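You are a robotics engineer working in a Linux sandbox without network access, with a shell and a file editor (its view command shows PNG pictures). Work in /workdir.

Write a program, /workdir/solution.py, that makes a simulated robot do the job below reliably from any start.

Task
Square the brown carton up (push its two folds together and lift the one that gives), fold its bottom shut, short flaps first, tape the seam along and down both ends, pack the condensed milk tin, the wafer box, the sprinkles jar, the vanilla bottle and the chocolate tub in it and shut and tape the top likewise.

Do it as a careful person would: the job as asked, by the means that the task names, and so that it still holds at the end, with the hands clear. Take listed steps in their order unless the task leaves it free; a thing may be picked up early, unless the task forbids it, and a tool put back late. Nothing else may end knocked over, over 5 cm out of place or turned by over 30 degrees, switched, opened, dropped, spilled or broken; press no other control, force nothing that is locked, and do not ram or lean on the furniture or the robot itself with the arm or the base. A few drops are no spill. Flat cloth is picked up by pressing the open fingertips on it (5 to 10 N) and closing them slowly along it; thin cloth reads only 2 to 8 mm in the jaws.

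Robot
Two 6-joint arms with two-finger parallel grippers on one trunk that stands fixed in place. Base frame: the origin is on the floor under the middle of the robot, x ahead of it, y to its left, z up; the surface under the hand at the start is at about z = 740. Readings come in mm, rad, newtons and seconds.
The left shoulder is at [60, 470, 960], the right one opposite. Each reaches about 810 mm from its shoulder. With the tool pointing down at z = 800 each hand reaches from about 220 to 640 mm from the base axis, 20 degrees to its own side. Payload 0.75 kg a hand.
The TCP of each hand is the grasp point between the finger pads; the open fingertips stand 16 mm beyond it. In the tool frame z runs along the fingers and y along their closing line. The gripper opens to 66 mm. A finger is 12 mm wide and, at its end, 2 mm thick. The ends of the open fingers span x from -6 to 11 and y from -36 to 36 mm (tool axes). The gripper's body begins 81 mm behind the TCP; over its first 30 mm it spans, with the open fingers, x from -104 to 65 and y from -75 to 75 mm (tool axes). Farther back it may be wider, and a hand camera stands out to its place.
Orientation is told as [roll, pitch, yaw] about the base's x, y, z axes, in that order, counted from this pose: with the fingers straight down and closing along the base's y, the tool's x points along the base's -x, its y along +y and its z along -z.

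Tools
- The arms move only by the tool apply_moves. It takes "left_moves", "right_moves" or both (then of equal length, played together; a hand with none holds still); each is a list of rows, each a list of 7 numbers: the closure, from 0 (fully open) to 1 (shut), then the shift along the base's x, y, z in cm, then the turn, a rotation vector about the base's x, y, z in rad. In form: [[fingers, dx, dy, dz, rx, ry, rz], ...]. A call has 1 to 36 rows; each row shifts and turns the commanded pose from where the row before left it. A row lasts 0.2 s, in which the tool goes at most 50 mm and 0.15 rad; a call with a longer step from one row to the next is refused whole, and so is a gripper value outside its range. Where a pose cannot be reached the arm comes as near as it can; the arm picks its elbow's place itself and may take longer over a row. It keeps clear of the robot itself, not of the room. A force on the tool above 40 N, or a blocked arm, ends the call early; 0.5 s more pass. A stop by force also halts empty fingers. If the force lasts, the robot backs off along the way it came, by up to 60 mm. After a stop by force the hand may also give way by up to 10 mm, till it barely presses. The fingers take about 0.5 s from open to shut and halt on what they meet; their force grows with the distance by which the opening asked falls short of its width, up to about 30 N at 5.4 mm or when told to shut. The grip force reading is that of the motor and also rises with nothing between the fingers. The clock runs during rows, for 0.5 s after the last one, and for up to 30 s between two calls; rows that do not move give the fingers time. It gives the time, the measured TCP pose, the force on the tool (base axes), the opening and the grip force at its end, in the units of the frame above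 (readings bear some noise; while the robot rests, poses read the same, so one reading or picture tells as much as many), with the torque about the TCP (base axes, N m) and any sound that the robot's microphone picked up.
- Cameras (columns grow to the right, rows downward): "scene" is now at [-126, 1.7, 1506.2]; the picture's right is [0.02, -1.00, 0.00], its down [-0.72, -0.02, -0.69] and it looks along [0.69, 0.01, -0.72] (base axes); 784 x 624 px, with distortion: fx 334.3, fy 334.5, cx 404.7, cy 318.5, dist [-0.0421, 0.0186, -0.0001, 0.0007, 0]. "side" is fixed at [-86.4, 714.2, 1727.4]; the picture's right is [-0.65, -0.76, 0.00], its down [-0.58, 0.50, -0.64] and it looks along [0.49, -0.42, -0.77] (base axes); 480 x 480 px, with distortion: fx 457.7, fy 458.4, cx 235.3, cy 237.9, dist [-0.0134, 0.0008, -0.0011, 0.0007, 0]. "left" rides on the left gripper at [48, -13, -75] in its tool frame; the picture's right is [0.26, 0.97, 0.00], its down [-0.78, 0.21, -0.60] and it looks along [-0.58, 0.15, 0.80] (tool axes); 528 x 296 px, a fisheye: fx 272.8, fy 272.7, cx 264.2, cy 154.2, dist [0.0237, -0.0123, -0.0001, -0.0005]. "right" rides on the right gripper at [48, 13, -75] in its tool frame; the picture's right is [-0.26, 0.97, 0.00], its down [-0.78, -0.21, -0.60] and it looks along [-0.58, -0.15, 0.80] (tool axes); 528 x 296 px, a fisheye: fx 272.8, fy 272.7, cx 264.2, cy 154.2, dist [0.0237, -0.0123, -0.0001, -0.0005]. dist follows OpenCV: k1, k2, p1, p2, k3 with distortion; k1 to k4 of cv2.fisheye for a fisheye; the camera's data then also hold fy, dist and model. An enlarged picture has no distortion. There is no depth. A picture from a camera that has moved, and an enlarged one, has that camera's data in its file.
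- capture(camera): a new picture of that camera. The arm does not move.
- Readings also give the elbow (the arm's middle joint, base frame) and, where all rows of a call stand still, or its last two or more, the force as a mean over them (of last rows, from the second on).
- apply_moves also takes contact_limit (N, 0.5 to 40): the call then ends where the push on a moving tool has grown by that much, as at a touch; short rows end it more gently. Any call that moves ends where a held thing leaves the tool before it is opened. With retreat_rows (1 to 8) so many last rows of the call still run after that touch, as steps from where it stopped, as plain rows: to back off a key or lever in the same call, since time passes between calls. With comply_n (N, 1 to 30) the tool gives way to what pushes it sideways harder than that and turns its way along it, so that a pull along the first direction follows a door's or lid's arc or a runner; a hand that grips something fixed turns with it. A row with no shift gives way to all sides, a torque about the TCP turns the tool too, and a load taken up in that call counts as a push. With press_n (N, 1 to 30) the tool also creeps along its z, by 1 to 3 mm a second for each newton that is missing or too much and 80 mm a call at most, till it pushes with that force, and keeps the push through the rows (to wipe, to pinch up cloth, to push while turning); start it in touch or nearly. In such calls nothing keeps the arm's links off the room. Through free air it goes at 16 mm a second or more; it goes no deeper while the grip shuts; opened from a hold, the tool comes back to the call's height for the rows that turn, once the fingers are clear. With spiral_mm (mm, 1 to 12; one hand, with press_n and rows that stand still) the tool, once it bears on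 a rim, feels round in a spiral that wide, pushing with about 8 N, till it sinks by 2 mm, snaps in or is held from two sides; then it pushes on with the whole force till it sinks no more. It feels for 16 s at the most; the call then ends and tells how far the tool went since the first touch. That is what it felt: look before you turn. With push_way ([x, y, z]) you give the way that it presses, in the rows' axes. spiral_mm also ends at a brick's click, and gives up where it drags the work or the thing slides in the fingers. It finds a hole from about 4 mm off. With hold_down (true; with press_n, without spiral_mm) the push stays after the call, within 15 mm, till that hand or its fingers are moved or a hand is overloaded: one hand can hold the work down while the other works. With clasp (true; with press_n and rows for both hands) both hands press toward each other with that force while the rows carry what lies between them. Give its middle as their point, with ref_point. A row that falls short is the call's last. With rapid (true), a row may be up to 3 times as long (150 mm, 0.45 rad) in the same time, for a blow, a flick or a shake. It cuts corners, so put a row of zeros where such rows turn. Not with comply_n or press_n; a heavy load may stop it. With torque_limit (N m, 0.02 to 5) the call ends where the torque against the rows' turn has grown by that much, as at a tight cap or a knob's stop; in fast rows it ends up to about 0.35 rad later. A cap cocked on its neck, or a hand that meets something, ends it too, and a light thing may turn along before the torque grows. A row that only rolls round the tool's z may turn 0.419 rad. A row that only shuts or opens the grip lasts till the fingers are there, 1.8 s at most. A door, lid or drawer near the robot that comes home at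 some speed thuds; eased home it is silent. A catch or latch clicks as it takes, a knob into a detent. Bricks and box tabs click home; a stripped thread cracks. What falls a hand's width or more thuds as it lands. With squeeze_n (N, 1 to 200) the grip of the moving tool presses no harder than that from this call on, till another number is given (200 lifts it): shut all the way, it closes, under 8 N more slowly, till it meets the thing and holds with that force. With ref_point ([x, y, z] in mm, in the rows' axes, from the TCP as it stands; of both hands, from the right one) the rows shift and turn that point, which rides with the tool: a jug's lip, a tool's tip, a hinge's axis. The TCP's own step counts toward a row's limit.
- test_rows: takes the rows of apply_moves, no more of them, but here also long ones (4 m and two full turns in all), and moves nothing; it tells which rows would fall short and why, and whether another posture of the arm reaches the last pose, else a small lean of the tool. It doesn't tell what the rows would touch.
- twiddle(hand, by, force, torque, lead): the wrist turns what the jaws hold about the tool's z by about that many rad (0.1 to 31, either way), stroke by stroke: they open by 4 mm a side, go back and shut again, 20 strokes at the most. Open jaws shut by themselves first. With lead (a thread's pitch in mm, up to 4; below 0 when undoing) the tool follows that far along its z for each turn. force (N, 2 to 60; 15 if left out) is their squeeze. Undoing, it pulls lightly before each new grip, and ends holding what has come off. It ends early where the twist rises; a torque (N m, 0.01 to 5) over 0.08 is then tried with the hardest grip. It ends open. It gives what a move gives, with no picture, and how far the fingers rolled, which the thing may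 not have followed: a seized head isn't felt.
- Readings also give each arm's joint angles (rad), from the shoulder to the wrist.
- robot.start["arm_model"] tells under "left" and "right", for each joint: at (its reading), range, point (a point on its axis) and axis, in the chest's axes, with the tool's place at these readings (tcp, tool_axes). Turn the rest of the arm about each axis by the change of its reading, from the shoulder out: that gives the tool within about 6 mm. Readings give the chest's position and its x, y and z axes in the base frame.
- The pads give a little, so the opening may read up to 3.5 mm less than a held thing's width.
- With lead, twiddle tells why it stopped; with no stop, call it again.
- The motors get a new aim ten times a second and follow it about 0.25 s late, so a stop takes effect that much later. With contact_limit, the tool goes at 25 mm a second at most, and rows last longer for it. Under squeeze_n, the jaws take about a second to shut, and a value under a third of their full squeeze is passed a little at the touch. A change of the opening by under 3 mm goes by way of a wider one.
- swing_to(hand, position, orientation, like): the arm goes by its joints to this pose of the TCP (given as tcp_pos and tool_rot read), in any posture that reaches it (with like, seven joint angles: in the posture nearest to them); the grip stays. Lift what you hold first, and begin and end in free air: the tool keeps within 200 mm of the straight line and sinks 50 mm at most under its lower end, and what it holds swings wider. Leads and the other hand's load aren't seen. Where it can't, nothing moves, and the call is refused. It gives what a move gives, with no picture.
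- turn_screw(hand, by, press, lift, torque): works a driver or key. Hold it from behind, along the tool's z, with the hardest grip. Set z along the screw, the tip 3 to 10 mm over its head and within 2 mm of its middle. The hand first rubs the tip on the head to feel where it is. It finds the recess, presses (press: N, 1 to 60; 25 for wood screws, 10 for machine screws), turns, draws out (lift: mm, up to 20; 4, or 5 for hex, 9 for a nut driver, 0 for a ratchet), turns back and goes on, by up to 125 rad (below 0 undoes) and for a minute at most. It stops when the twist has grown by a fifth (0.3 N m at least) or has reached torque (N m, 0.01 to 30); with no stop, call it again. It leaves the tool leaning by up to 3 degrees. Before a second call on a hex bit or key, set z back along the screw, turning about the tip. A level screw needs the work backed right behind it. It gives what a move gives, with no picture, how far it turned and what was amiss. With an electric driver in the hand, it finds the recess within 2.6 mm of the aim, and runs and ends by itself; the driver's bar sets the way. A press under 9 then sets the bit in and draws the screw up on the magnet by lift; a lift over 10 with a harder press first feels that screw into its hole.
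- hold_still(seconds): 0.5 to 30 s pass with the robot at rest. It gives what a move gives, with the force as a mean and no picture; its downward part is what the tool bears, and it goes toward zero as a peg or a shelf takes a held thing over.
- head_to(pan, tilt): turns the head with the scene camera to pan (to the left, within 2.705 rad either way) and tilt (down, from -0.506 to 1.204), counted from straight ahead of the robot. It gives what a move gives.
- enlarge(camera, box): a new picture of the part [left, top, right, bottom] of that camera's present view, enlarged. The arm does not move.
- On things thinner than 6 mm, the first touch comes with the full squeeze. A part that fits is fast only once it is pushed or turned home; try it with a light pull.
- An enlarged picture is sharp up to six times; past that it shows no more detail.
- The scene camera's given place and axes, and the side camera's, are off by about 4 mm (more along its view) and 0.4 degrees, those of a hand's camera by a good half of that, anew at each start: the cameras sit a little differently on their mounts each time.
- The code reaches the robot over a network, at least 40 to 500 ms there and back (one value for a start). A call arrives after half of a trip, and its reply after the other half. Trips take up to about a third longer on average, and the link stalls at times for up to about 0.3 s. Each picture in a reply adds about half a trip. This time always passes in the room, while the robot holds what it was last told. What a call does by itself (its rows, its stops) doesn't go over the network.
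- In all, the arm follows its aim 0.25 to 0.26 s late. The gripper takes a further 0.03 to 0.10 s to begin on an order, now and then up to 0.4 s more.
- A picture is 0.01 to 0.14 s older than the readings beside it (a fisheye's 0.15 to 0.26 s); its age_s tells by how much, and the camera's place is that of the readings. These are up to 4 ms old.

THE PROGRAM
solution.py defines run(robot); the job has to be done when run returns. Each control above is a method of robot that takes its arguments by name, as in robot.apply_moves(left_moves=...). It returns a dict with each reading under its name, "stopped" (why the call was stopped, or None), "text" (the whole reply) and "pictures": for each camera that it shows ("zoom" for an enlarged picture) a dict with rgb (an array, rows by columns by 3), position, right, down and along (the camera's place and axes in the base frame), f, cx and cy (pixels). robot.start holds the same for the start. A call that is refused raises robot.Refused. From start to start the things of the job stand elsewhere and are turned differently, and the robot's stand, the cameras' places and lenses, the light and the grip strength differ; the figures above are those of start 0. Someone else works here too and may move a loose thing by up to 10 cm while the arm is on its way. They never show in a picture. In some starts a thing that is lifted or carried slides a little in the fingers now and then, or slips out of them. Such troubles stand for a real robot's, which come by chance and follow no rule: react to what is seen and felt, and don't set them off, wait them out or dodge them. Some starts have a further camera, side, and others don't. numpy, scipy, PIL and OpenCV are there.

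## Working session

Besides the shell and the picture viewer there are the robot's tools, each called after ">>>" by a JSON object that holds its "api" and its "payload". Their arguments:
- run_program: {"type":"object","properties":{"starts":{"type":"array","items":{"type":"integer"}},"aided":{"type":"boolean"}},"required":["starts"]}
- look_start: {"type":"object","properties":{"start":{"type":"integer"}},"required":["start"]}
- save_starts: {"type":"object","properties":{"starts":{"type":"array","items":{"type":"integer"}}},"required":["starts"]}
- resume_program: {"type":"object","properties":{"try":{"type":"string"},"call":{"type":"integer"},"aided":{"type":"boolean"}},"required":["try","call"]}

Start 0 reads:
clock: 0.0
left_tcp_pos: [301.2, 744.0, 1068.9]
left_tool_rot: [-0.028, 0.024, 0.0]
left_contact_force: [0.4, 0.1, -0.5]
left_moment: [-0.02, 0.02, 0.01]
left_opening: 66.0
left_grasp_force: 0.1
left_joint angles: [-0.85, 0.044, 0.0, 1.489, 0.0, 1.646, -0.85]
left_elbow: [108.0, 525.0, 1256.9]
right_tcp_pos: [341.9, -91.3, 1041.9]
right_tool_rot: [-0.009, 0.007, 0.003]
right_contact_force: [0.4, 0.9, 0.4]
right_moment: [-0.01, -0.01, -0.01]
right_opening: 66.0
right_grasp_force: 0.1
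right_joint angles: [0.93, 0.417, 0.0, 1.049, 0.0, 1.688, 0.927]
right_elbow: [165.0, -329.0, 1210.1]
chest position: [-0.0, 0.1, 960.1]
chest axes: [[1.0, 0.0, 0.0], [0.0, 1.0, 0.0], [0.0, 0.0, 1.0]]
head pan, tilt: [0.021, 0.81]
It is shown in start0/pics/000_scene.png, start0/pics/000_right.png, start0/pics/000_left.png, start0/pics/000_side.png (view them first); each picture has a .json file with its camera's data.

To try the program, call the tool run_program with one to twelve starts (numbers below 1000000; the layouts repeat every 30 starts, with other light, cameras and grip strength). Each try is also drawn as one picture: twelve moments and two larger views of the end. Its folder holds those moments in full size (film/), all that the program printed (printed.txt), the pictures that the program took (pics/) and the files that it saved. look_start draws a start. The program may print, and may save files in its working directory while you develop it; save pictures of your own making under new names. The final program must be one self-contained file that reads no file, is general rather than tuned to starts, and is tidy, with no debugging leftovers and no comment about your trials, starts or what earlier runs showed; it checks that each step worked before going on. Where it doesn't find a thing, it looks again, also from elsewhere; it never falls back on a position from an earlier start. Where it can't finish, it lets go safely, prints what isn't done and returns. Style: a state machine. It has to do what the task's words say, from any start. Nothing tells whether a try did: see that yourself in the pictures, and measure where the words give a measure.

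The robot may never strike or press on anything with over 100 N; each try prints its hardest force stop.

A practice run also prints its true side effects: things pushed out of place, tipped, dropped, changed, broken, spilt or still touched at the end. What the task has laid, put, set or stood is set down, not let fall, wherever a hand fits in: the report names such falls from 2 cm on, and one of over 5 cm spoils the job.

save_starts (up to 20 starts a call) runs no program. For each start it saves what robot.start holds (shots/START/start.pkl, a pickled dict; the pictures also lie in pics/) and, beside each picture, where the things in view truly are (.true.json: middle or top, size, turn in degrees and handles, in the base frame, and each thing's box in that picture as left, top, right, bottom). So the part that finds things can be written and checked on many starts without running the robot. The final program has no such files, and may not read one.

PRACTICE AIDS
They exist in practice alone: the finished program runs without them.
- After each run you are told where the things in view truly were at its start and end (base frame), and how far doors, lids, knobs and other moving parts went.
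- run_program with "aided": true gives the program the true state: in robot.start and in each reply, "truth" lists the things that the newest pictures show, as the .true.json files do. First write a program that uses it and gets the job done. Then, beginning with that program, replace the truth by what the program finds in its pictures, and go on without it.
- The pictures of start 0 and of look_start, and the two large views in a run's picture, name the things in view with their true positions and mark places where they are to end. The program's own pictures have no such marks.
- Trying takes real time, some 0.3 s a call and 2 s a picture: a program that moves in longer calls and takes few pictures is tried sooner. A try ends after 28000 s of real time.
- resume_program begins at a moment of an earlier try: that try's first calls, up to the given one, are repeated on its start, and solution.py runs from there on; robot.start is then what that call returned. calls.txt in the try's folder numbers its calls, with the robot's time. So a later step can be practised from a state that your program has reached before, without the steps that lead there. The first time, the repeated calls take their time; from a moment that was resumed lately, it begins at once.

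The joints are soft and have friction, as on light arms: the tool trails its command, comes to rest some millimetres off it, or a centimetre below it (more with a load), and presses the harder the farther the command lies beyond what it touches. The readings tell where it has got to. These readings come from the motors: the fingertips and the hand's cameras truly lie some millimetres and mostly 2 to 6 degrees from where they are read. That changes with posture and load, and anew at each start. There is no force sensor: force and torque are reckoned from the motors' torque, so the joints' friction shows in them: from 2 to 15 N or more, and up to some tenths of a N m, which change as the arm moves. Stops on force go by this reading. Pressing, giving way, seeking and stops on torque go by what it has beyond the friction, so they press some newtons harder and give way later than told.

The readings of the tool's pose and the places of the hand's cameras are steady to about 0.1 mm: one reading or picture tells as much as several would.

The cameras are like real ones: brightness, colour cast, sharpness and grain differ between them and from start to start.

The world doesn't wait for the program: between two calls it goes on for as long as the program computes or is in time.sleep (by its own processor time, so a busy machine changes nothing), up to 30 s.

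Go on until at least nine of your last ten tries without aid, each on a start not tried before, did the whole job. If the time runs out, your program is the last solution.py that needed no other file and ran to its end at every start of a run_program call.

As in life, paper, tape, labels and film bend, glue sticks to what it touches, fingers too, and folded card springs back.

```bash
cd /workdir && ls -laR . | head -50 && cat start0/pics/*.json | head -200; nproc; free -g; python3 -V
```

```text
.:
total 16
drwxr-xr-x  4 agent agent 4096 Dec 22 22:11 .
drwxr-xr-x 22 root  root  4096 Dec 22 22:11 ..
drwxr-xr-x  2 agent agent 4096 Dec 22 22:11 pics
drwxr-xr-x  3 agent agent 4096 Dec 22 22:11 start0

./pics:
total 8
drwxr-xr-x 2 agent agent 4096 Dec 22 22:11 .
drwxr-xr-x 4 agent agent 4096 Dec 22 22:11 ..

./start0:
total 12
drwxr-xr-x 3 agent agent 4096 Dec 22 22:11 .
drwxr-xr-x 4 agent agent 4096 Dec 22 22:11 ..
drwxr-xr-x 2 agent agent 4096 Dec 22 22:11 pics

./start0/pics:
total 1540
drwxr-xr-x 2 agent agent   4096 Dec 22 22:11 .
drwxr-xr-x 3 agent agent   4096 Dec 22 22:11 ..
-rw-r--r-- 1 agent agent    275 Jan  1  1970 000_left.json
-rw-r--r-- 1 agent agent 231428 Jan  1  1970 000_left.png
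-rw-r--r-- 1 agent agent    274 Jan  1  1970 000_right.json
-rw-r--r-- 1 agent agent 255961 Jan  1  1970 000_right.png
-rw-r--r-- 1 agent agent    271 Jan  1  1970 000_scene.json
-rw-r--r-- 1 agent agent 711948 Jan  1  1970 000_scene.png
-rw-r--r-- 1 agent agent    273 Jan  1  1970 000_side.json
-rw-r--r-- 1 agent agent 345105 Jan  1  1970 000_side.png
{"position": [255.9, 733.5, 1144.1], "right": [-0.2568, 0.9663, -0.0211], "down": [0.7892, 0.2223, 0.5724], "along": [0.5578, 0.1303, -0.8197], "f": 272.8, "cx": 264.2, "cy": 154.2, "fy": 272.7, "dist": [0.0237, -0.0123, -0.0001, -0.0005], "model": "fisheye", "age_s": 0.237}{"position": [294.0, -78.7, 1118.1], "right": [0.2534, 0.9673, -0.0113], "down": [0.78, -0.1974, 0.5937], "along": [0.5721, -0.1593, -0.8045], "f": 272.8, "cx": 264.2, "cy": 154.2, "fy": 272.7, "dist": [0.0237, -0.0123, -0.0001, -0.0005], "model": "fisheye", "age_s": 0.249}{"position": [-126.0, 1.7, 1506.2], "right": [0.021, -0.9998, 0.0], "down": [-0.7236, -0.0152, -0.69], "along": [0.6899, 0.0145, -0.7238], "f": 334.3, "cx": 404.7, "cy": 318.5, "fy": 334.5, "dist": [-0.0421, 0.0186, -0.0001, 0.0007, 0], "model": "radial", "age_s": 0.104}{"position": [-86.4, 714.2, 1727.4], "right": [-0.6511, -0.759, 0.0], "down": [-0.583, 0.5001, -0.6403], "along": [0.486, -0.4169, -0.7681], "f": 457.7, "cx": 235.3, "cy": 237.9, "fy": 458.4, "dist": [-0.0134, 0.0008, -0.0011, 0.0007, 0], "model": "radial", "age_s": 0.109}2
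               total        used        free      shared  buff/cache   available
Mem:               3           0           3           0           0           3
Swap:              0           0           0
Python 3.13.15
```

View /workdir/start0/pics/000_scene.png

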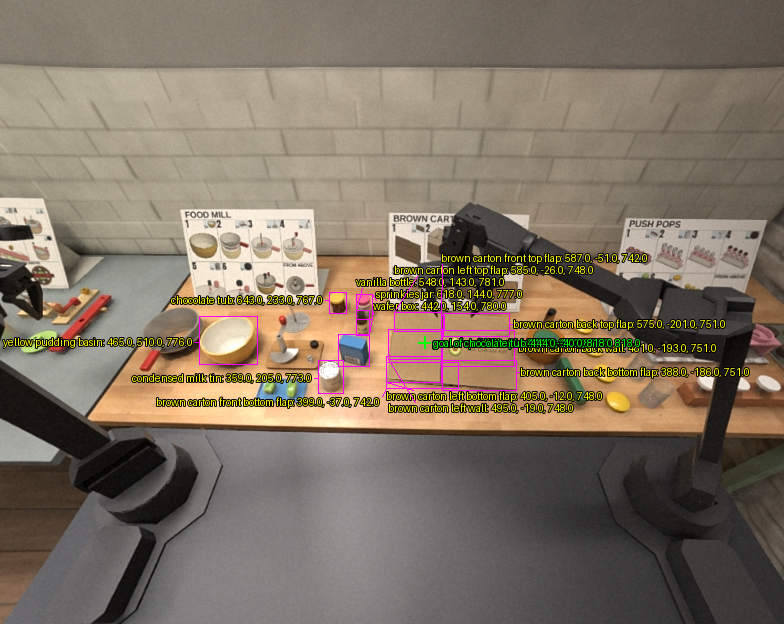

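View /workdir/start0/pics/000_side.png

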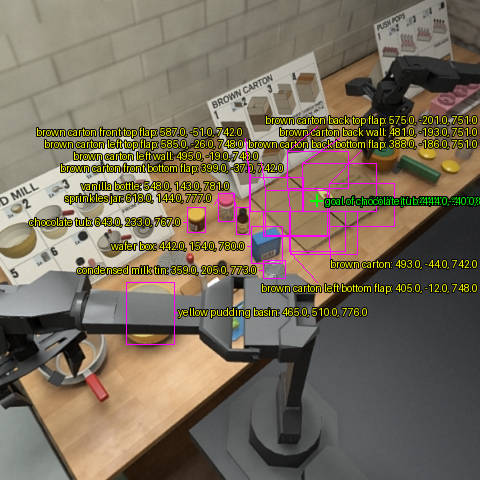

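View /workdir/start0/pics/000_right.png

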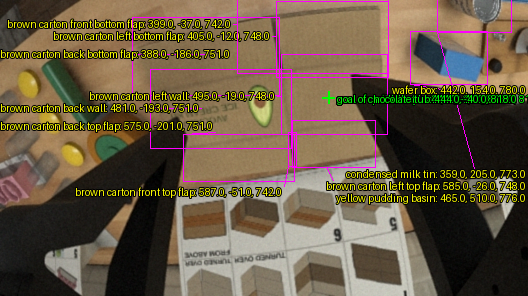

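View /workdir/start0/pics/000_left.png

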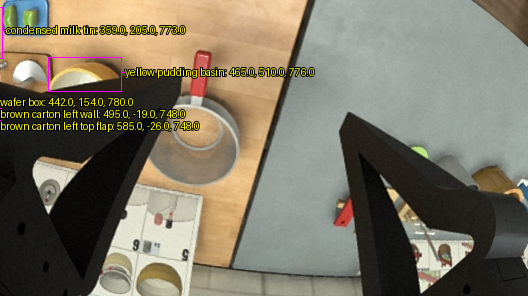

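>>> {"api": "save_starts", "payload": {"starts": [0,1,2,3,4,5,6,7,8,9,10,11,12,13,14,15,16,17,18,19]}}

```text
shots/0: start.pkl, pics/000_scene.true.json, pics/000_right.true.json, pics/000_left.true.json, pics/000_side.true.json
shots/1: start.pkl, pics/000_scene.true.json, pics/000_right.true.json, pics/000_left.true.json, pics/000_side.true.json
shots/2: start.pkl, pics/000_scene.true.json, pics/000_right.true.json, pics/000_left.true.json, pics/000_side.true.json
shots/3: start.pkl, pics/000_scene.true.json, pics/000_right.true.json, pics/000_left.true.json, pics/000_side.true.json
shots/4: start.pkl, pics/000_scene.true.json, pics/000_right.true.json, pics/000_left.true.json, pics/000_side.true.json
shots/5: start.pkl, pics/000_scene.true.json, pics/000_right.true.json, pics/000_left.true.json, pics/000_side.true.json
shots/6: start.pkl, pics/000_scene.true.json, pics/000_right.true.json, pics/000_left.true.json, pics/000_side.true.json
shots/7: start.pkl, pics/000_scene.true.json, pics/000_right.true.json, pics/000_left.true.json, pics/000_side.true.json
shots/8: start.pkl, pics/000_scene.true.json, pics/000_right.true.json, pics/000_left.true.json, pics/000_side.true.json
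shots/9: start.pkl, pics/000_scene.true.json, pics/000_right.true.json, pics/000_left.true.json, pics/000_side.true.json
shots/10: start.pkl, pics/000_scene.true.json, pics/000_right.true.json, pics/000_left.true.json, pics/000_side.true.json
shots/11: start.pkl, pics/000_scene.true.json, pics/000_right.true.json, pics/000_left.true.json, pics/000_side.true.json
shots/12: start.pkl, pics/000_scene.true.json, pics/000_right.true.json, pics/000_left.true.json, pics/000_side.true.json
shots/13: start.pkl, pics/000_scene.true.json, pics/000_right.true.json, pics/000_left.true.json, pics/000_side.true.json
shots/14: start.pkl, pics/000_scene.true.json, pics/000_right.true.json, pics/000_left.true.json, pics/000_side.true.json
shots/15: start.pkl, pics/000_scene.true.json, pics/000_right.true.json, pics/000_left.true.json, pics/000_side.true.json
shots/16: start.pkl, pics/000_scene.true.json, pics/000_right.true.json, pics/000_left.true.json, pics/000_side.true.json
shots/17: start.pkl, pics/000_scene.true.json, pics/000_right.true.json, pics/000_left.true.json, pics/000_side.true.json
shots/18: start.pkl, pics/000_scene.true.json, pics/000_right.true.json, pics/000_left.true.json, pics/000_side.true.json
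shots/19: start.pkl, pics/000_scene.true.json, pics/000_right.true.json, pics/000_left.true.json, pics/000_side.true.json
```

```bash
cd /workdir && ls shots shots/0 shots/0/pics; cat shots/0/pics/*scene*.true.json; python3 -c "
import pickle
d=pickle.load(open('shots/0/start.pkl','rb'))
for k,v in d.items():
    if k!='pictures': print(k, v)
print({k:{kk:(vv if kk!='rgb' else vv.shape) for kk,vv in v.items()} for k,v in d['pictures'].items()})
"; pip list 2>/dev/null
```

```text
shots:
0
1
10
11
12
13
14
15
16
17
18
19
2
3
4
5
6
7
8
9

shots/0:
pics
start.pkl

shots/0/pics:
000_left.json
000_left.png
000_left.true.json
000_right.json
000_right.png
000_right.true.json
000_scene.json
000_scene.png
000_scene.true.json
000_side.json
000_side.png
000_side.true.json
{"time_s": 0.0, "things": [{"name": "brown carton", "centre": [493.0, -44.0, 742.0], "size": [200.0, 111.0, 4.0], "yaw": -94.0, "tilt": 0, "foot_top_z": [740.0, 743.0]}, {"name": "condensed milk tin", "centre": [359.0, 205.0, 773.0], "size": [54.0, 54.0, 66.0], "yaw": -3.0, "tilt": 0, "foot_top_z": [740.0, 806.0], "box": [318, 360, 343, 393]}, {"name": "brown carton inside", "top": [444.0, -40.0, 818.0], "size": [188.0, 138.0], "yaw": -94.0}, {"name": "wafer box", "centre": [442.0, 154.0, 780.0], "size": [70.0, 36.0, 80.0], "yaw": 74.0, "tilt": 0, "foot_top_z": [740.0, 820.0], "box": [338, 334, 369, 366]}, {"name": "sprinkles jar", "centre": [618.0, 144.0, 777.0], "size": [44.0, 44.0, 75.0], "yaw": -4.0, "tilt": 0, "foot_top_z": [740.0, 815.0], "box": [356, 294, 372, 319]}, {"name": "vanilla bottle", "centre": [548.0, 143.0, 781.0], "size": [34.0, 34.0, 82.0], "yaw": 172.0, "tilt": 0, "foot_top_z": [740.0, 822.0], "box": [356, 310, 369, 335]}, {"name": "chocolate tub", "centre": [643.0, 233.0, 767.0], "size": [47.0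, 47.0, 54.0], "yaw": 63.0, "tilt": 0, "foot_top_z": [740.0, 794.0], "box": [329, 292, 346, 313]}, {"name": "brown carton left bottom flap", "centre": [405.0, -12.0, 748.0], "handles": [[374.0, -33.0, 749.0]], "moves": "turns", "axis": [-0.08, -1.0, 0.03], "pivot": [443.0, -15.0, 748.0], "now": 0.0, "shut_open": [90.0, 0.0], "box": [386, 356, 441, 382]}, {"name": "brown carton front bottom flap", "centre": [399.0, -37.0, 742.0], "handles": [[372.0, -2.0, 742.0]], "moves": "turns", "axis": [0.08, 1.0, 0.0], "pivot": [438.0, -40.0, 742.0], "now": 0.0, "shut_open": [90.0, 0.0], "box": [386, 362, 458, 388]}, {"name": "brown carton back bottom flap", "centre": [388.0, -186.0, 751.0], "handles": [[356.0, -216.0, 751.0]], "moves": "turns", "axis": [-0.08, -1.0, 0.0], "pivot": [426.0, -189.0, 751.0], "now": 0.0, "shut_open": [90.0, 0.0], "box": [442, 360, 516, 390]}, {"name": "brown carton left wall", "centre": [495.0, -19.0, 748.0], "moves": "turns", "axis": [-1.0, 0.08, 0.0], "pivot": [489.0, -94.0, 749.0], "now": 2.0, "shut_open": [90.0, 0.0], "box": [388, 329, 442, 359]}, {"name": "brown carton back wall", "centre": [481.0, -193.0, 751.0], "moves": "turns", "axis": [-1.0, 0.08, 0.0], "pivot": [473.0, -293.0, 749.0], "now": 178.0, "shut_open": [90.0, 0.0], "box": [441, 330, 514, 366]}, {"name": "brown carton left top flap", "centre": [585.0, -26.0, 748.0], "handles": [[614.0, -28.0, 748.0]], "moves": "turns", "axis": [0.08, 1.0, -0.03], "pivot": [547.0, -23.0, 748.0], "now": 0.0, "shut_open": [90.0, 0.0], "box": [394, 312, 441, 331]}, {"name": "brown carton front top flap", "centre": [587.0, -51.0, 742.0], "handles": [[616.0, -54.0, 742.0]], "moves": "turns", "axis": [-0.08, -1.0, 0.0], "pivot": [548.0, -48.0, 742.0], "now": 0.0, "shut_open": [90.0, 0.0], "box": [441, 315, 444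, 330]}, {"name": "brown carton back top flap", "centre": [575.0, -201.0, 751.0], "handles": [[605.0, -203.0, 751.0]], "moves": "turns", "axis": [0.08, 1.0, 0.0], "pivot": [537.0, -198.0, 751.0], "now": 0.0, "shut_open": [90.0, 0.0], "box": [443, 313, 509, 336]}, {"name": "yellow pudding basin", "centre": [465.0, 510.0, 776.0], "size": [144.0, 144.0, 72.0], "yaw": -90.0, "tilt": 0, "foot_top_z": [740.0, 812.0], "box": [199, 316, 257, 364]}]}stopped None
text clock: 0.0
left_tcp_pos: [301.2, 744.0, 1068.9]
left_tool_rot: [-0.028, 0.024, 0.0]
left_contact_force: [0.4, 0.1, -0.5]
left_moment: [-0.02, 0.02, 0.01]
left_opening: 66.0
left_grasp_force: 0.1
left_joint angles: [-0.85, 0.044, 0.0, 1.489, 0.0, 1.646, -0.85]
left_elbow: [108.0, 525.0, 1256.9]
right_tcp_pos: [341.9, -91.3, 1041.9]
right_tool_rot: [-0.009, 0.007, 0.003]
right_contact_force: [0.4, 0.9, 0.4]
right_moment: [-0.01, -0.01, -0.01]
right_opening: 66.0
right_grasp_force: 0.1
right_joint angles: [0.93, 0.417, 0.0, 1.049, 0.0, 1.688, 0.927]
right_elbow: [165.0, -329.0, 1210.1]
chest position: [-0.0, 0.1, 960.1]
chest axes: [[1.0, 0.0, 0.0], [0.0, 1.0, 0.0], [0.0, 0.0, 1.0]]
head pan, tilt: [0.021, 0.81]
clock 0.0
left_tcp_pos [301.2, 744.0, 1068.9]
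left_tool_rot [-0.028, 0.024, 0.0]
left_contact_force [0.4, 0.1, -0.5]
left_moment [-0.02, 0.02, 0.01]
left_opening 66.0
left_grasp_force 0.1
left_joint angles [-0.85, 0.044, 0.0, 1.489, 0.0, 1.646, -0.85]
left_elbow [108.0, 525.0, 1256.9]
right_tcp_pos [341.9, -91.3, 1041.9]
right_tool_rot [-0.009, 0.007, 0.003]
right_contact_force [0.4, 0.9, 0.4]
right_moment [-0.01, -0.01, -0.01]
right_opening 66.0
right_grasp_force 0.1
right_joint angles [0.93, 0.417, 0.0, 1.049, 0.0, 1.688, 0.927]
right_elbow [165.0, -329.0, 1210.1]
chest position [-0.0, 0.1, 960.1]
chest axes [[1.0, 0.0, 0.0], [0.0, 1.0, 0.0], [0.0, 0.0, 1.0]]
head pan, tilt [0.021, 0.81]
arm_model {'left': {'at': [-0.84928, 0.04416, 0.0, 1.48842, -0.00017, 1.64619, -0.84928], 'range': [[-3.05433, 3.05433], [-1.81514, 1.22173], [0.0, 0.0], [0.03491, 3.10669], [-3.05433, 3.05433], [-1.8326, 2.19911], [-3.05433, 3.05433]], 'point': [[60.0, 470.0, -48.0], [60.0, 470.0, 0.0], [60.0, 470.0, 0.0], [108.0, 524.6, 297.1], [240.1, 674.7, 304.7], [306.1, 749.7, 308.5], [303.5, 746.8, 203.8]], 'axis': [[0.0, 0.0, -1.0], [-0.7508, 0.6606, 0.0], [0.0, 0.0, 0.0], [-0.7508, 0.6606, 0.0], [-0.6601, -0.7502, -0.0381], [-0.7508, 0.6605, 0.0002], [0.0247, 0.0278, 0.9993]], 'slides': [False, False, False, False, False, False, False], 'tcp': [301.2, 744.1, 108.9], 'tool_axes': [[-0.9997, -0.0005, 0.024], [-0.0011, 0.9996, -0.0278], [-0.0239, -0.0278, -0.9993]]}, 'right': {'at': [0.93078, 0.41731, 0.0, 1.04807, 0.00017, 1.68808, 0.92694], 'range': [[-3.05433, 3.05433], [-1.81514, 1.22173], [0.0, 0.0], [0.03491, 3.10669], [-3.05433, 3.05433], [-1.8326, 2.19911], [-3.05433, 3.05433]], 'point': [[60.0, -470.0, -48.1], [60.0, -470.0, 0.0], [60.0, -470.0, 0.0], [165.1, -328.8, 250.1], [283.9, -169.3, 271.1], [343.3, -89.5, 281.6], [342.6, -90.5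, 176.9]], 'axis': [[0.0, 0.0, 1.0], [-0.8021, 0.5972, 0.0], [0.0, 0.0, 0.0], [-0.8021, 0.5972, 0.0], [0.5939, 0.7976, 0.1051], [-0.8021, 0.5972, 0.0001], [-0.0073, -0.0096, -0.9999]], 'slides': [False, False, False, False, False, False, False], 'tcp': [341.9, -91.4, 81.9], 'tool_axes': [[-1.0, -0.0029, 0.0066], [-0.003, 1.0, -0.0096], [-0.0065, -0.0096, -0.9999]]}}
{'scene': {'position': array([-126. ,    1.7, 1506.2]), 'right': array([ 0.021 , -0.9998,  0.    ]), 'down': array([-0.7236, -0.0152, -0.69  ]), 'along': array([ 0.6899,  0.0145, -0.7238]), 'f': 334.3, 'cx': 404.7, 'cy': 318.5, 'fy': 334.5, 'dist': array([-0.0421,  0.0186, -0.0001,  0.0007,  0.    ]), 'model': 'radial', 'age_s': 0.104, 'rgb': (624, 784, 3)}, 'right': {'position': array([ 294. ,  -78.7, 1118.1]), 'right': array([ 0.2534,  0.9673, -0.0113]), 'down': array([ 0.78  , -0.1974,  0.5937]), 'along': array([ 0.5721, -0.1593, -0.8045]), 'f': 272.8, 'cx': 264.2, 'cy': 154.2, 'fy': 272.7, 'dist': array([ 0.0237, -0.0123, -0.0001, -0.0005]), 'model': 'fisheye', 'age_s': 0.249, 'rgb': (296, 528, 3)}, 'left': {'position': array([ 255.9,  733.5, 1144.1]), 'right': array([-0.2568,  0.9663, -0.0211]), 'down': array([0.7892, 0.2223, 0.5724]), 'along': array([ 0.5578,  0.1303, -0.8197]), 'f': 272.8, 'cx': 264.2, 'cy': 154.2, 'fy': 272.7, 'dist': array([ 0.0237, -0.0123, -0.0001, -0.0005]), 'model': 'fisheye', 'age_s': 0.237, 'rgb': (296, 528, 3)}, 'side': {'position': array([ -86.4,  714.2, 1727.4]), 'right': array([-0.6511, -0.759 ,  0.    ]), 'down': array([-0.583 ,  0.5001, -0.6403]), 'along': array([ 0.486 , -0.4169, -0.7681]), 'f': 457.7, 'cx': 235.3, 'cy': 237.9, 'fy': 458.4, 'dist': array([-0.0134,  0.0008, -0.0011,  0.0007,  0.    ]), 'model': 'radial', 'age_s': 0.109, 'rgb': (480, 480, 3)}}
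```

>>> {"api": "save_starts", "payload": {"starts": [20,21,22,23,24,25,26,27,28,29]}}

```text
shots/20: start.pkl, pics/000_scene.true.json, pics/000_right.true.json, pics/000_left.true.json, pics/000_side.true.json
shots/21: start.pkl, pics/000_scene.true.json, pics/000_right.true.json, pics/000_left.true.json, pics/000_side.true.json
shots/22: start.pkl, pics/000_scene.true.json, pics/000_right.true.json, pics/000_left.true.json, pics/000_side.true.json
shots/23: start.pkl, pics/000_scene.true.json, pics/000_right.true.json, pics/000_left.true.json, pics/000_side.true.json
shots/24: start.pkl, pics/000_scene.true.json, pics/000_right.true.json, pics/000_left.true.json, pics/000_side.true.json
shots/25: start.pkl, pics/000_scene.true.json, pics/000_right.true.json, pics/000_left.true.json, pics/000_side.true.json
shots/26: start.pkl, pics/000_scene.true.json, pics/000_right.true.json, pics/000_left.true.json, pics/000_side.true.json
shots/27: start.pkl, pics/000_scene.true.json, pics/000_right.true.json, pics/000_left.true.json, pics/000_side.true.json
shots/28: start.pkl, pics/000_scene.true.json, pics/000_right.true.json, pics/000_left.true.json, pics/000_side.true.json
shots/29: start.pkl, pics/000_scene.true.json, pics/000_right.true.json, pics/000_left.true.json, pics/000_side.true.json
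```

```bash
cd /workdir && mkdir -p v dev && cat > dev/mont.py <<'E'
import pickle,numpy as np,cv2,sys
from PIL import Image
for k in range(2):
    ims=[]
    for s in range(k*10,k*10+10):
        d=pickle.load(open(f'shots/{s}/start.pkl','rb'))
        im=d['pictures']['scene']['rgb'][170:470].copy()
        cv2.putText(im,str(s),(10,30),0,1,(255,0,0),2)
        ims.append(im)
    Image.fromarray(np.vstack([np.hstack(ims[i:i+2]) for i in range(0,10,2)])).save(f'v/m{k}.jpg',quality=90)
E
python3 dev/mont.py
```

```text
(no output)
```

View /workdir/v/m0.jpg

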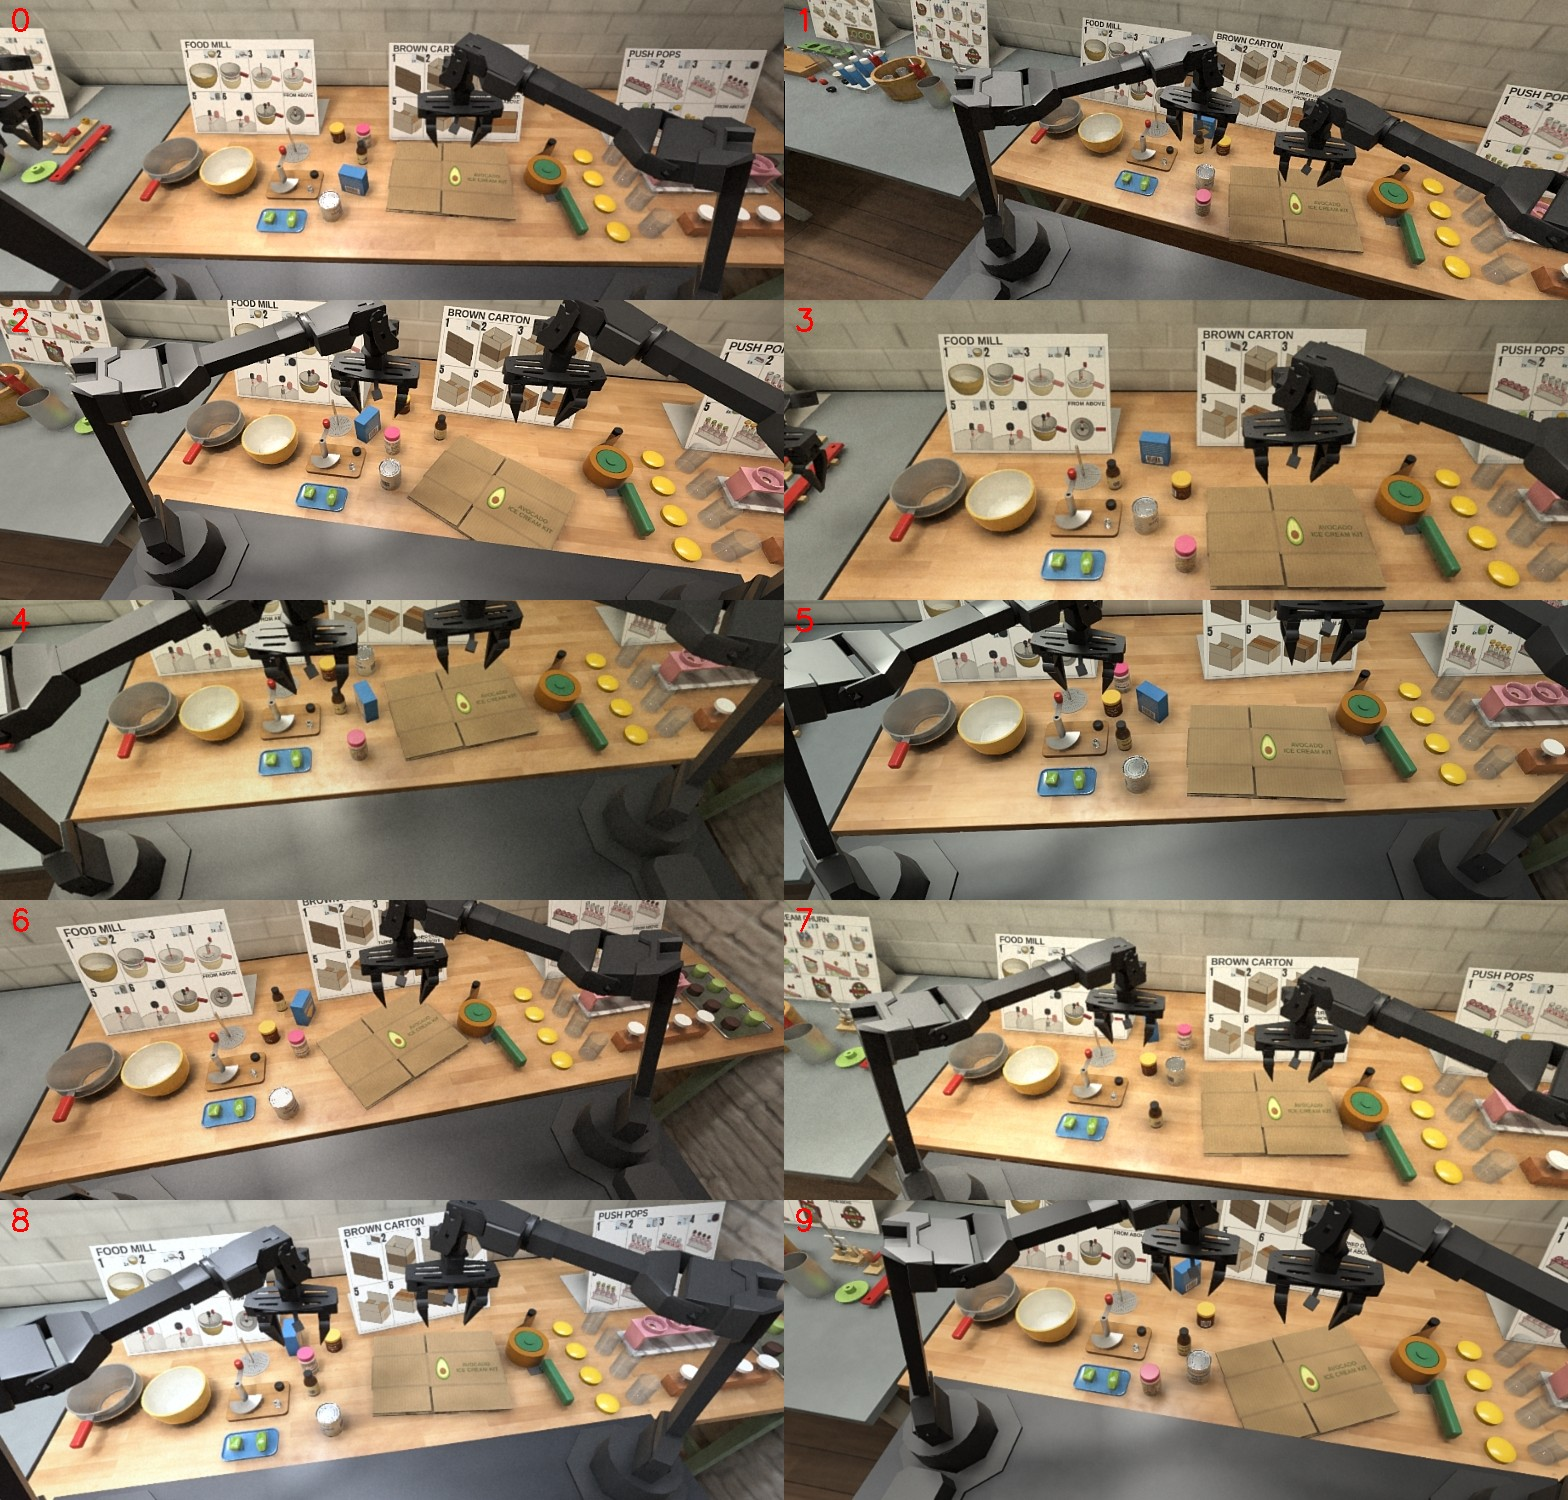

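```bash
cd /workdir && cat > solution.py <<'E'
import numpy as np, json
from PIL import Image
def run(robot):
    s=robot.start
    print(json.dumps(s.get('truth'))[:6000])
    r=robot.apply_moves(right_moves=[[0,0,-4,0,0,0,0]]*14)
    print(r['text'])
    print(r.keys())
    r=robot.capture(camera='scene')
    for n,b in dict(card=[380,205,540,325],card1=[385,208,465,268],card2=[455,208,535,268],card3=[385,255,465,315],card4=[450,255,530,315],gun=[500,300,620,415],carton=[370,295,530,405],goods=[290,280,400,400]).items():
        r=robot.enlarge(camera='scene',box=b)
        p=r['pictures']['zoom']
        print(n,p['rgb'].shape,{k:v for k,v in p.items() if k!='rgb'})
        Image.fromarray(p['rgb']).save(f'z_{n}.png')
        if n=='gun': print(json.dumps(r.get('truth'))[:3000])
E
python3 - <<'E'
import json,glob
for s in range(30):
    T={}
    for f in glob.glob(f'/workdir/shots/{s}/pics/*.true.json'):
        for t in json.load(open(f))['things']: T[t['name']]=t
    o=[n for n in T if not n.startswith('brown carton ') and n not in('brown carton','condensed milk tin','wafer box','sprinkles jar','vanilla bottle','chocolate tub','yellow pudding basin')]
    c=T['brown carton']
    print(s,c['centre'],c['size'],c['yaw'],T['brown carton inside']['size'],[[int(v) for v in T[n]['centre'][:2]] for n in('condensed milk tin','wafer box','sprinkles jar','vanilla bottle','chocolate tub') if n in T],o)
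E
```

```text
0 [493.0, -44.0, 742.0] [200.0, 111.0, 4.0] -94.0 [188.0, 138.0] [[359, 205], [442, 154], [618, 144], [548, 143], [643, 233]] []
1 [422.0, -45.0, 742.0] [200.0, 111.0, 4.0] -80.0 [188.0, 138.0] [[437, 136], [653, 193], [348, 119], [570, 190], [590, 112]] []Traceback (most recent call last):
  File "<stdin>", line 7, in <module>
KeyError: 'brown carton'
```

>>> {"api": "run_program", "payload": {"starts": [0], "aided": true}}

```text
start 0: the program ran to its end; ended at 8 s after 10 calls; force stops 0; side effects: none; picture: runs/003_start0/film.png
truly, at the start (base frame, mm): brown carton middle [493.0, -44.0, 742.0], turned -94.0 degrees; condensed milk tin middle [359.0, 205.0, 773.0], turned -3.0 degrees; brown carton inside top [444.0, -40.0, 818.0], turned -94.0 degrees; wafer box middle [442.0, 154.0, 780.0], turned 74.0 degrees; sprinkles jar middle [618.0, 144.0, 777.0], turned -4.0 degrees; vanilla bottle middle [548.0, 143.0, 781.0], turned 172.0 degrees; chocolate tub middle [643.0, 233.0, 767.0], turned 63.0 degrees; brown carton left bottom flap middle [405.0, -12.0, 748.0], turned to 0.0 degrees (shut 90.0, open 0.0); brown carton front bottom flap middle [399.0, -37.0, 742.0], turned to 0.0 degrees (shut 90.0, open 0.0); brown carton back bottom flap middle [388.0, -186.0, 751.0], turned to 0.0 degrees (shut 90.0, open 0.0); brown carton left wall middle [495.0, -19.0, 748.0], turned to 2.0 degrees (shut 90.0, open 0.0); brown carton back wall middle [481.0, -193.0, 751.0], turned to 178.0 degrees (shut 90.0, open 0.0); brown carton left top flap middle [585.0, -26.0, 748.0], turned to 0.0 degrees (shut 90.0, open 0.0); brown carton front top flap middle [587.0, -51.0, 742.0], turned to 0.0 degrees (shut 90.0, open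 0.0); brown carton back top flap middle [575.0, -201.0, 751.0], turned to 0.0 degrees (shut 90.0, open 0.0); yellow pudding basin middle [465.0, 510.0, 776.0], turned -90.0 degrees
truly, at the end (base frame, mm): brown carton middle [493.0, -44.0, 742.0], turned -94.0 degrees; condensed milk tin middle [359.0, 205.0, 773.0], turned -3.0 degrees; brown carton inside top [444.0, -40.0, 818.0], turned -94.0 degrees; wafer box middle [442.0, 154.0, 780.0], turned 74.0 degrees; sprinkles jar middle [618.0, 144.0, 777.0], turned -4.0 degrees; vanilla bottle middle [548.0, 143.0, 781.0], turned 172.0 degrees; chocolate tub middle [643.0, 233.0, 767.0], turned 63.0 degrees; plunger middle [330.0, -741.0, 780.0], turned -90.0 degrees; push pop tube middle [319.0, -622.0, 777.0], turned -90.0 degrees; push pop tube middle [401.0, -622.0, 777.0], turned -90.0 degrees; plunger middle [330.0, -814.0, 780.0], turned -90.0 degrees; push pop tube middle [483.0, -622.0, 777.0], turned -90.0 degrees; push pop lid middle [311.0, -536.0, 749.0], turned -90.0 degrees; push pop lid middle [398.0, -536.0, 749.0], turned -90.0 degrees; plunger rack middle [330.0, -850.0, 760.0], turned -90.0 degrees; push pop lid middle [485.0, -536.0, 749.0], turned -90.0 degrees
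truly, parts that move: brown carton left bottom flap turns from 90 (shut) to 0 (open) degrees: 0 at the start, 0 to 0 on the way, 0 at the end; brown carton front bottom flap turns from 90 (shut) to 0 (open) degrees: 0 at the start, 0 to 0 on the way, 0 at the end; brown carton back bottom flap turns from 90 (shut) to 0 (open) degrees: 0 at the start, 0 to 0 on the way, 0 at the end; brown carton left wall turns from 90 (shut) to 0 (open) degrees: 2 at the start, 2 to 2 on the way, 2 at the end; brown carton back wall turns from 90 (shut) to 0 (open) degrees: 178 at the start, 178 to 178 on the way, 178 at the end; brown carton left top flap turns from 90 (shut) to 0 (open) degrees: 0 at the start, 0 to 0 on the way, 0 at the end; brown carton front top flap turns from 90 (shut) to 0 (open) degrees: 0 at the start, 0 to 0 on the way, 0 at the end; brown carton back top flap turns from 90 (shut) to 0 (open) degrees: 0 at the start, 0 to 0 on the way, 0 at the end
tilt": 0, "foot_top_z": [740.0, 806.0]}, {"name": "brown carton inside", "top": [444.0, -40.0, 818.0], "size": [188.0, 138.0], "yaw": -94.0}, {"name": "wafer box", "centre": [442.0, 154.0, 780.0], "size": [70.0, 36.0, 80.0], "yaw": 74.0, "tilt": 0, "foot_top_z": [740.0, 820.0]}, {"name": "sprinkles jar", "centre": [618.0, 144.0, 777.0], "size": [44.0, 44.0, 75.0], "yaw": -4.0, "tilt": 0, "foot_top_z": [740.0, 815.0]}, {"name": "vanilla bottle", "centre": [548.0, 143.0, 781.0], "size": [34.0, 34.0, 82.0], "yaw": 172.0, "tilt": 0, "foot_top_z": [740.0, 822.0]}, {"name": "chocolate tub", "centre": [643.0, 233.0, 767.0], "size": [47.0, 47.0, 54.0], "yaw": 63.0, "tilt": 0, "foot_top_z": [740.0, 794.0]}, {"name": "plunger", "centre": [330.0, -741.0, 780.0], "size": [43.0, 43.0, 72.0], "yaw": -90.0, "tilt": 0, "foot_top_z":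 [744.0, 816.0]}, {"name": "push pop tube", "centre": [319.0, -622.0, 777.0], "size": [50.0, 50.0, 74.0], "yaw": -90.0, "tilt": 0, "foot_top_z": [740.0, 814.0]}, {"name": "push pop tube", "centre": [401.0, -622.0, 777.0], "size": [50.0, 50.0, 74.0], "yaw": -90.0, "tilt": 0, "foot_top_z": [740.0, 814.0]}, {"name": "plunger", "centre": [330.0, -814.0, 780.0], "size": [43.0, 43.0, 72.0], "yaw": -90.0, "tilt": 0, "foot_top_z": [744.0, 816.0]}, {"name": "push pop tube", "centre": [483.0, -622.0, 777.0], "size": [50.0, 50.0, 74.0], "yaw": -90.0, "tilt": 0, "foot_top_z": [740.0, 814.0]}, {"name": "push pop lid", "centre": [311.0, -536.0, 749.0], "size": [57.0, 57.0, 18.0], "yaw": -90.0, "tilt": 0, "foot_top_z": [740.0, 758.0]}, {"name": "push pop lid", "centre": [398.0, -536.0, 749.0], "size": [57.0, 57.0, 18.0], "yaw": -90.0, "tilt": 0, "foot_top_z": [740.0, 758.0]}, {"name": "plunger rack", "centre": [330.0, -850.0, 760.0], "size": [270.0, 48.0, 40.0], "yaw": -90.0, "tilt": 0, "foot_top_z": [740.0, 780.0]}, {"name": "push pop lid", "centre": [485.0, -536.0, 749.0], "size": [57.0, 57.0, 18.0], "yaw": -90.0, "tilt": 0, "foot_top_z": [740.0, 758.0]}]
carton (630, 784, 3) {'position': array([-126. ,    1.7, 1506.2]), 'right': array([ 0.021 , -0.9998,  0.    ]), 'down': array([-0.7236, -0.0152, -0.69  ]), 'along': array([ 0.6899,  0.0145, -0.7238]), 'f': 1627.3, 'cx': 169.5, 'cy': 160.2, 'age_s': 0.113}
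goods (630, 784, 3) {'position': array([-126. ,    1.7, 1506.2]), 'right': array([ 0.021 , -0.9998,  0.    ]), 'down': array([-0.7236, -0.0152, -0.69  ]), 'along': array([ 0.6899,  0.0145, -0.7238]), 'f': 1743.5, 'cx': 705.7, 'cy': 201.7, 'age_s': 0.111}
```

```bash
cd /workdir && ls runs/003_start0 runs/003_start0/*/; cat runs/003_start0/calls.txt; cd runs/003_start0; python3 -c "
from PIL import Image
import numpy as np
a=[np.array(Image.open(f'z_{n}.png')) for n in ['card','gun','carton','goods']]
print([x.shape for x in a])
Image.fromarray(np.vstack([np.hstack(a[:2]),np.hstack(a[2:])])).save('/workdir/v/a.jpg',quality=92)
"; sed -n 2,22p printed.txt | cut -c1-400
```

```text
runs/003_start0:
calls.txt
film
film.png
pics
printed.txt
solution.py
z_card.png
z_card1.png
z_card2.png
z_card3.png
z_card4.png
z_carton.png
z_goods.png
z_gun.png

runs/003_start0/film/:
00_0s.png
01_0s.png
02_0s.png
03_4s.png
04_4s.png
05_4s.png
06_4s.png
07_4s.png
08_4s.png
09_8s.png
10_8s.png
11_8s.png

runs/003_start0/pics/:
000_left.json
000_left.png
000_right.json
000_right.png
000_scene.json
000_scene.png
000_side.json
000_side.png
002_scene.json
002_scene.png
003_zoom.json
003_zoom.png
004_zoom.json
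004_zoom.png
005_zoom.json
005_zoom.png
006_zoom.json
006_zoom.png
007_zoom.json
007_zoom.png
008_zoom.json
008_zoom.png
009_zoom.json
009_zoom.png
010_zoom.json
010_zoom.png
1 3.4 s apply_moves
2 3.6 s capture
3 3.8 s enlarge
4 4.3 s enlarge
5 4.9 s enlarge
6 5.4 s enlarge
7 6.0 s enlarge
8 6.5 s enlarge
9 7.0 s enlarge
10 7.5 s enlarge
[(630, 784, 3), (630, 784, 3), (630, 784, 3), (630, 784, 3)]
clock: 3.4
left_tcp_pos: [301.1, 744.1, 1068.9]
left_tool_rot: [-0.026, 0.026, 0.0]
left_contact_force: [-0.1, 0.3, 0.3]
left_moment: [-0.06, 0.01, -0.02]
left_opening: 66.0
left_grasp_force: 0.1
left_joint angles: [-0.848, 0.044, 0.0, 1.489, -0.003, 1.646, -0.848]
left_elbow: [108.0, 525.0, 1256.9]
right_tcp_pos: [339.9, -648.8, 1048.2]
right_tool_rot: [0.013, -0.004, 0.004]
right_contact_force: [-4.3, 2.2, -2.5]
right_moment: [-0.08, -0.11, -0.04]
right_opening: 66.0
right_grasp_force: 0.1
right_joint angles: [-0.576, -0.087, 0.0, 1.71, 0.01, 1.522, -0.579]
right_elbow: [88.2, -487.9, 1263.9]
right joints allow a turn about the tool's z of: [3.491, -2.443]
chest position: [-0.0, 0.1, 960.1]
chest axes: [[1.0, 0.0, 0.0], [0.0, 1.0, 0.0], [0.0, 0.0, 1.0]]
head pan, tilt: [0.021, 0.81]
```

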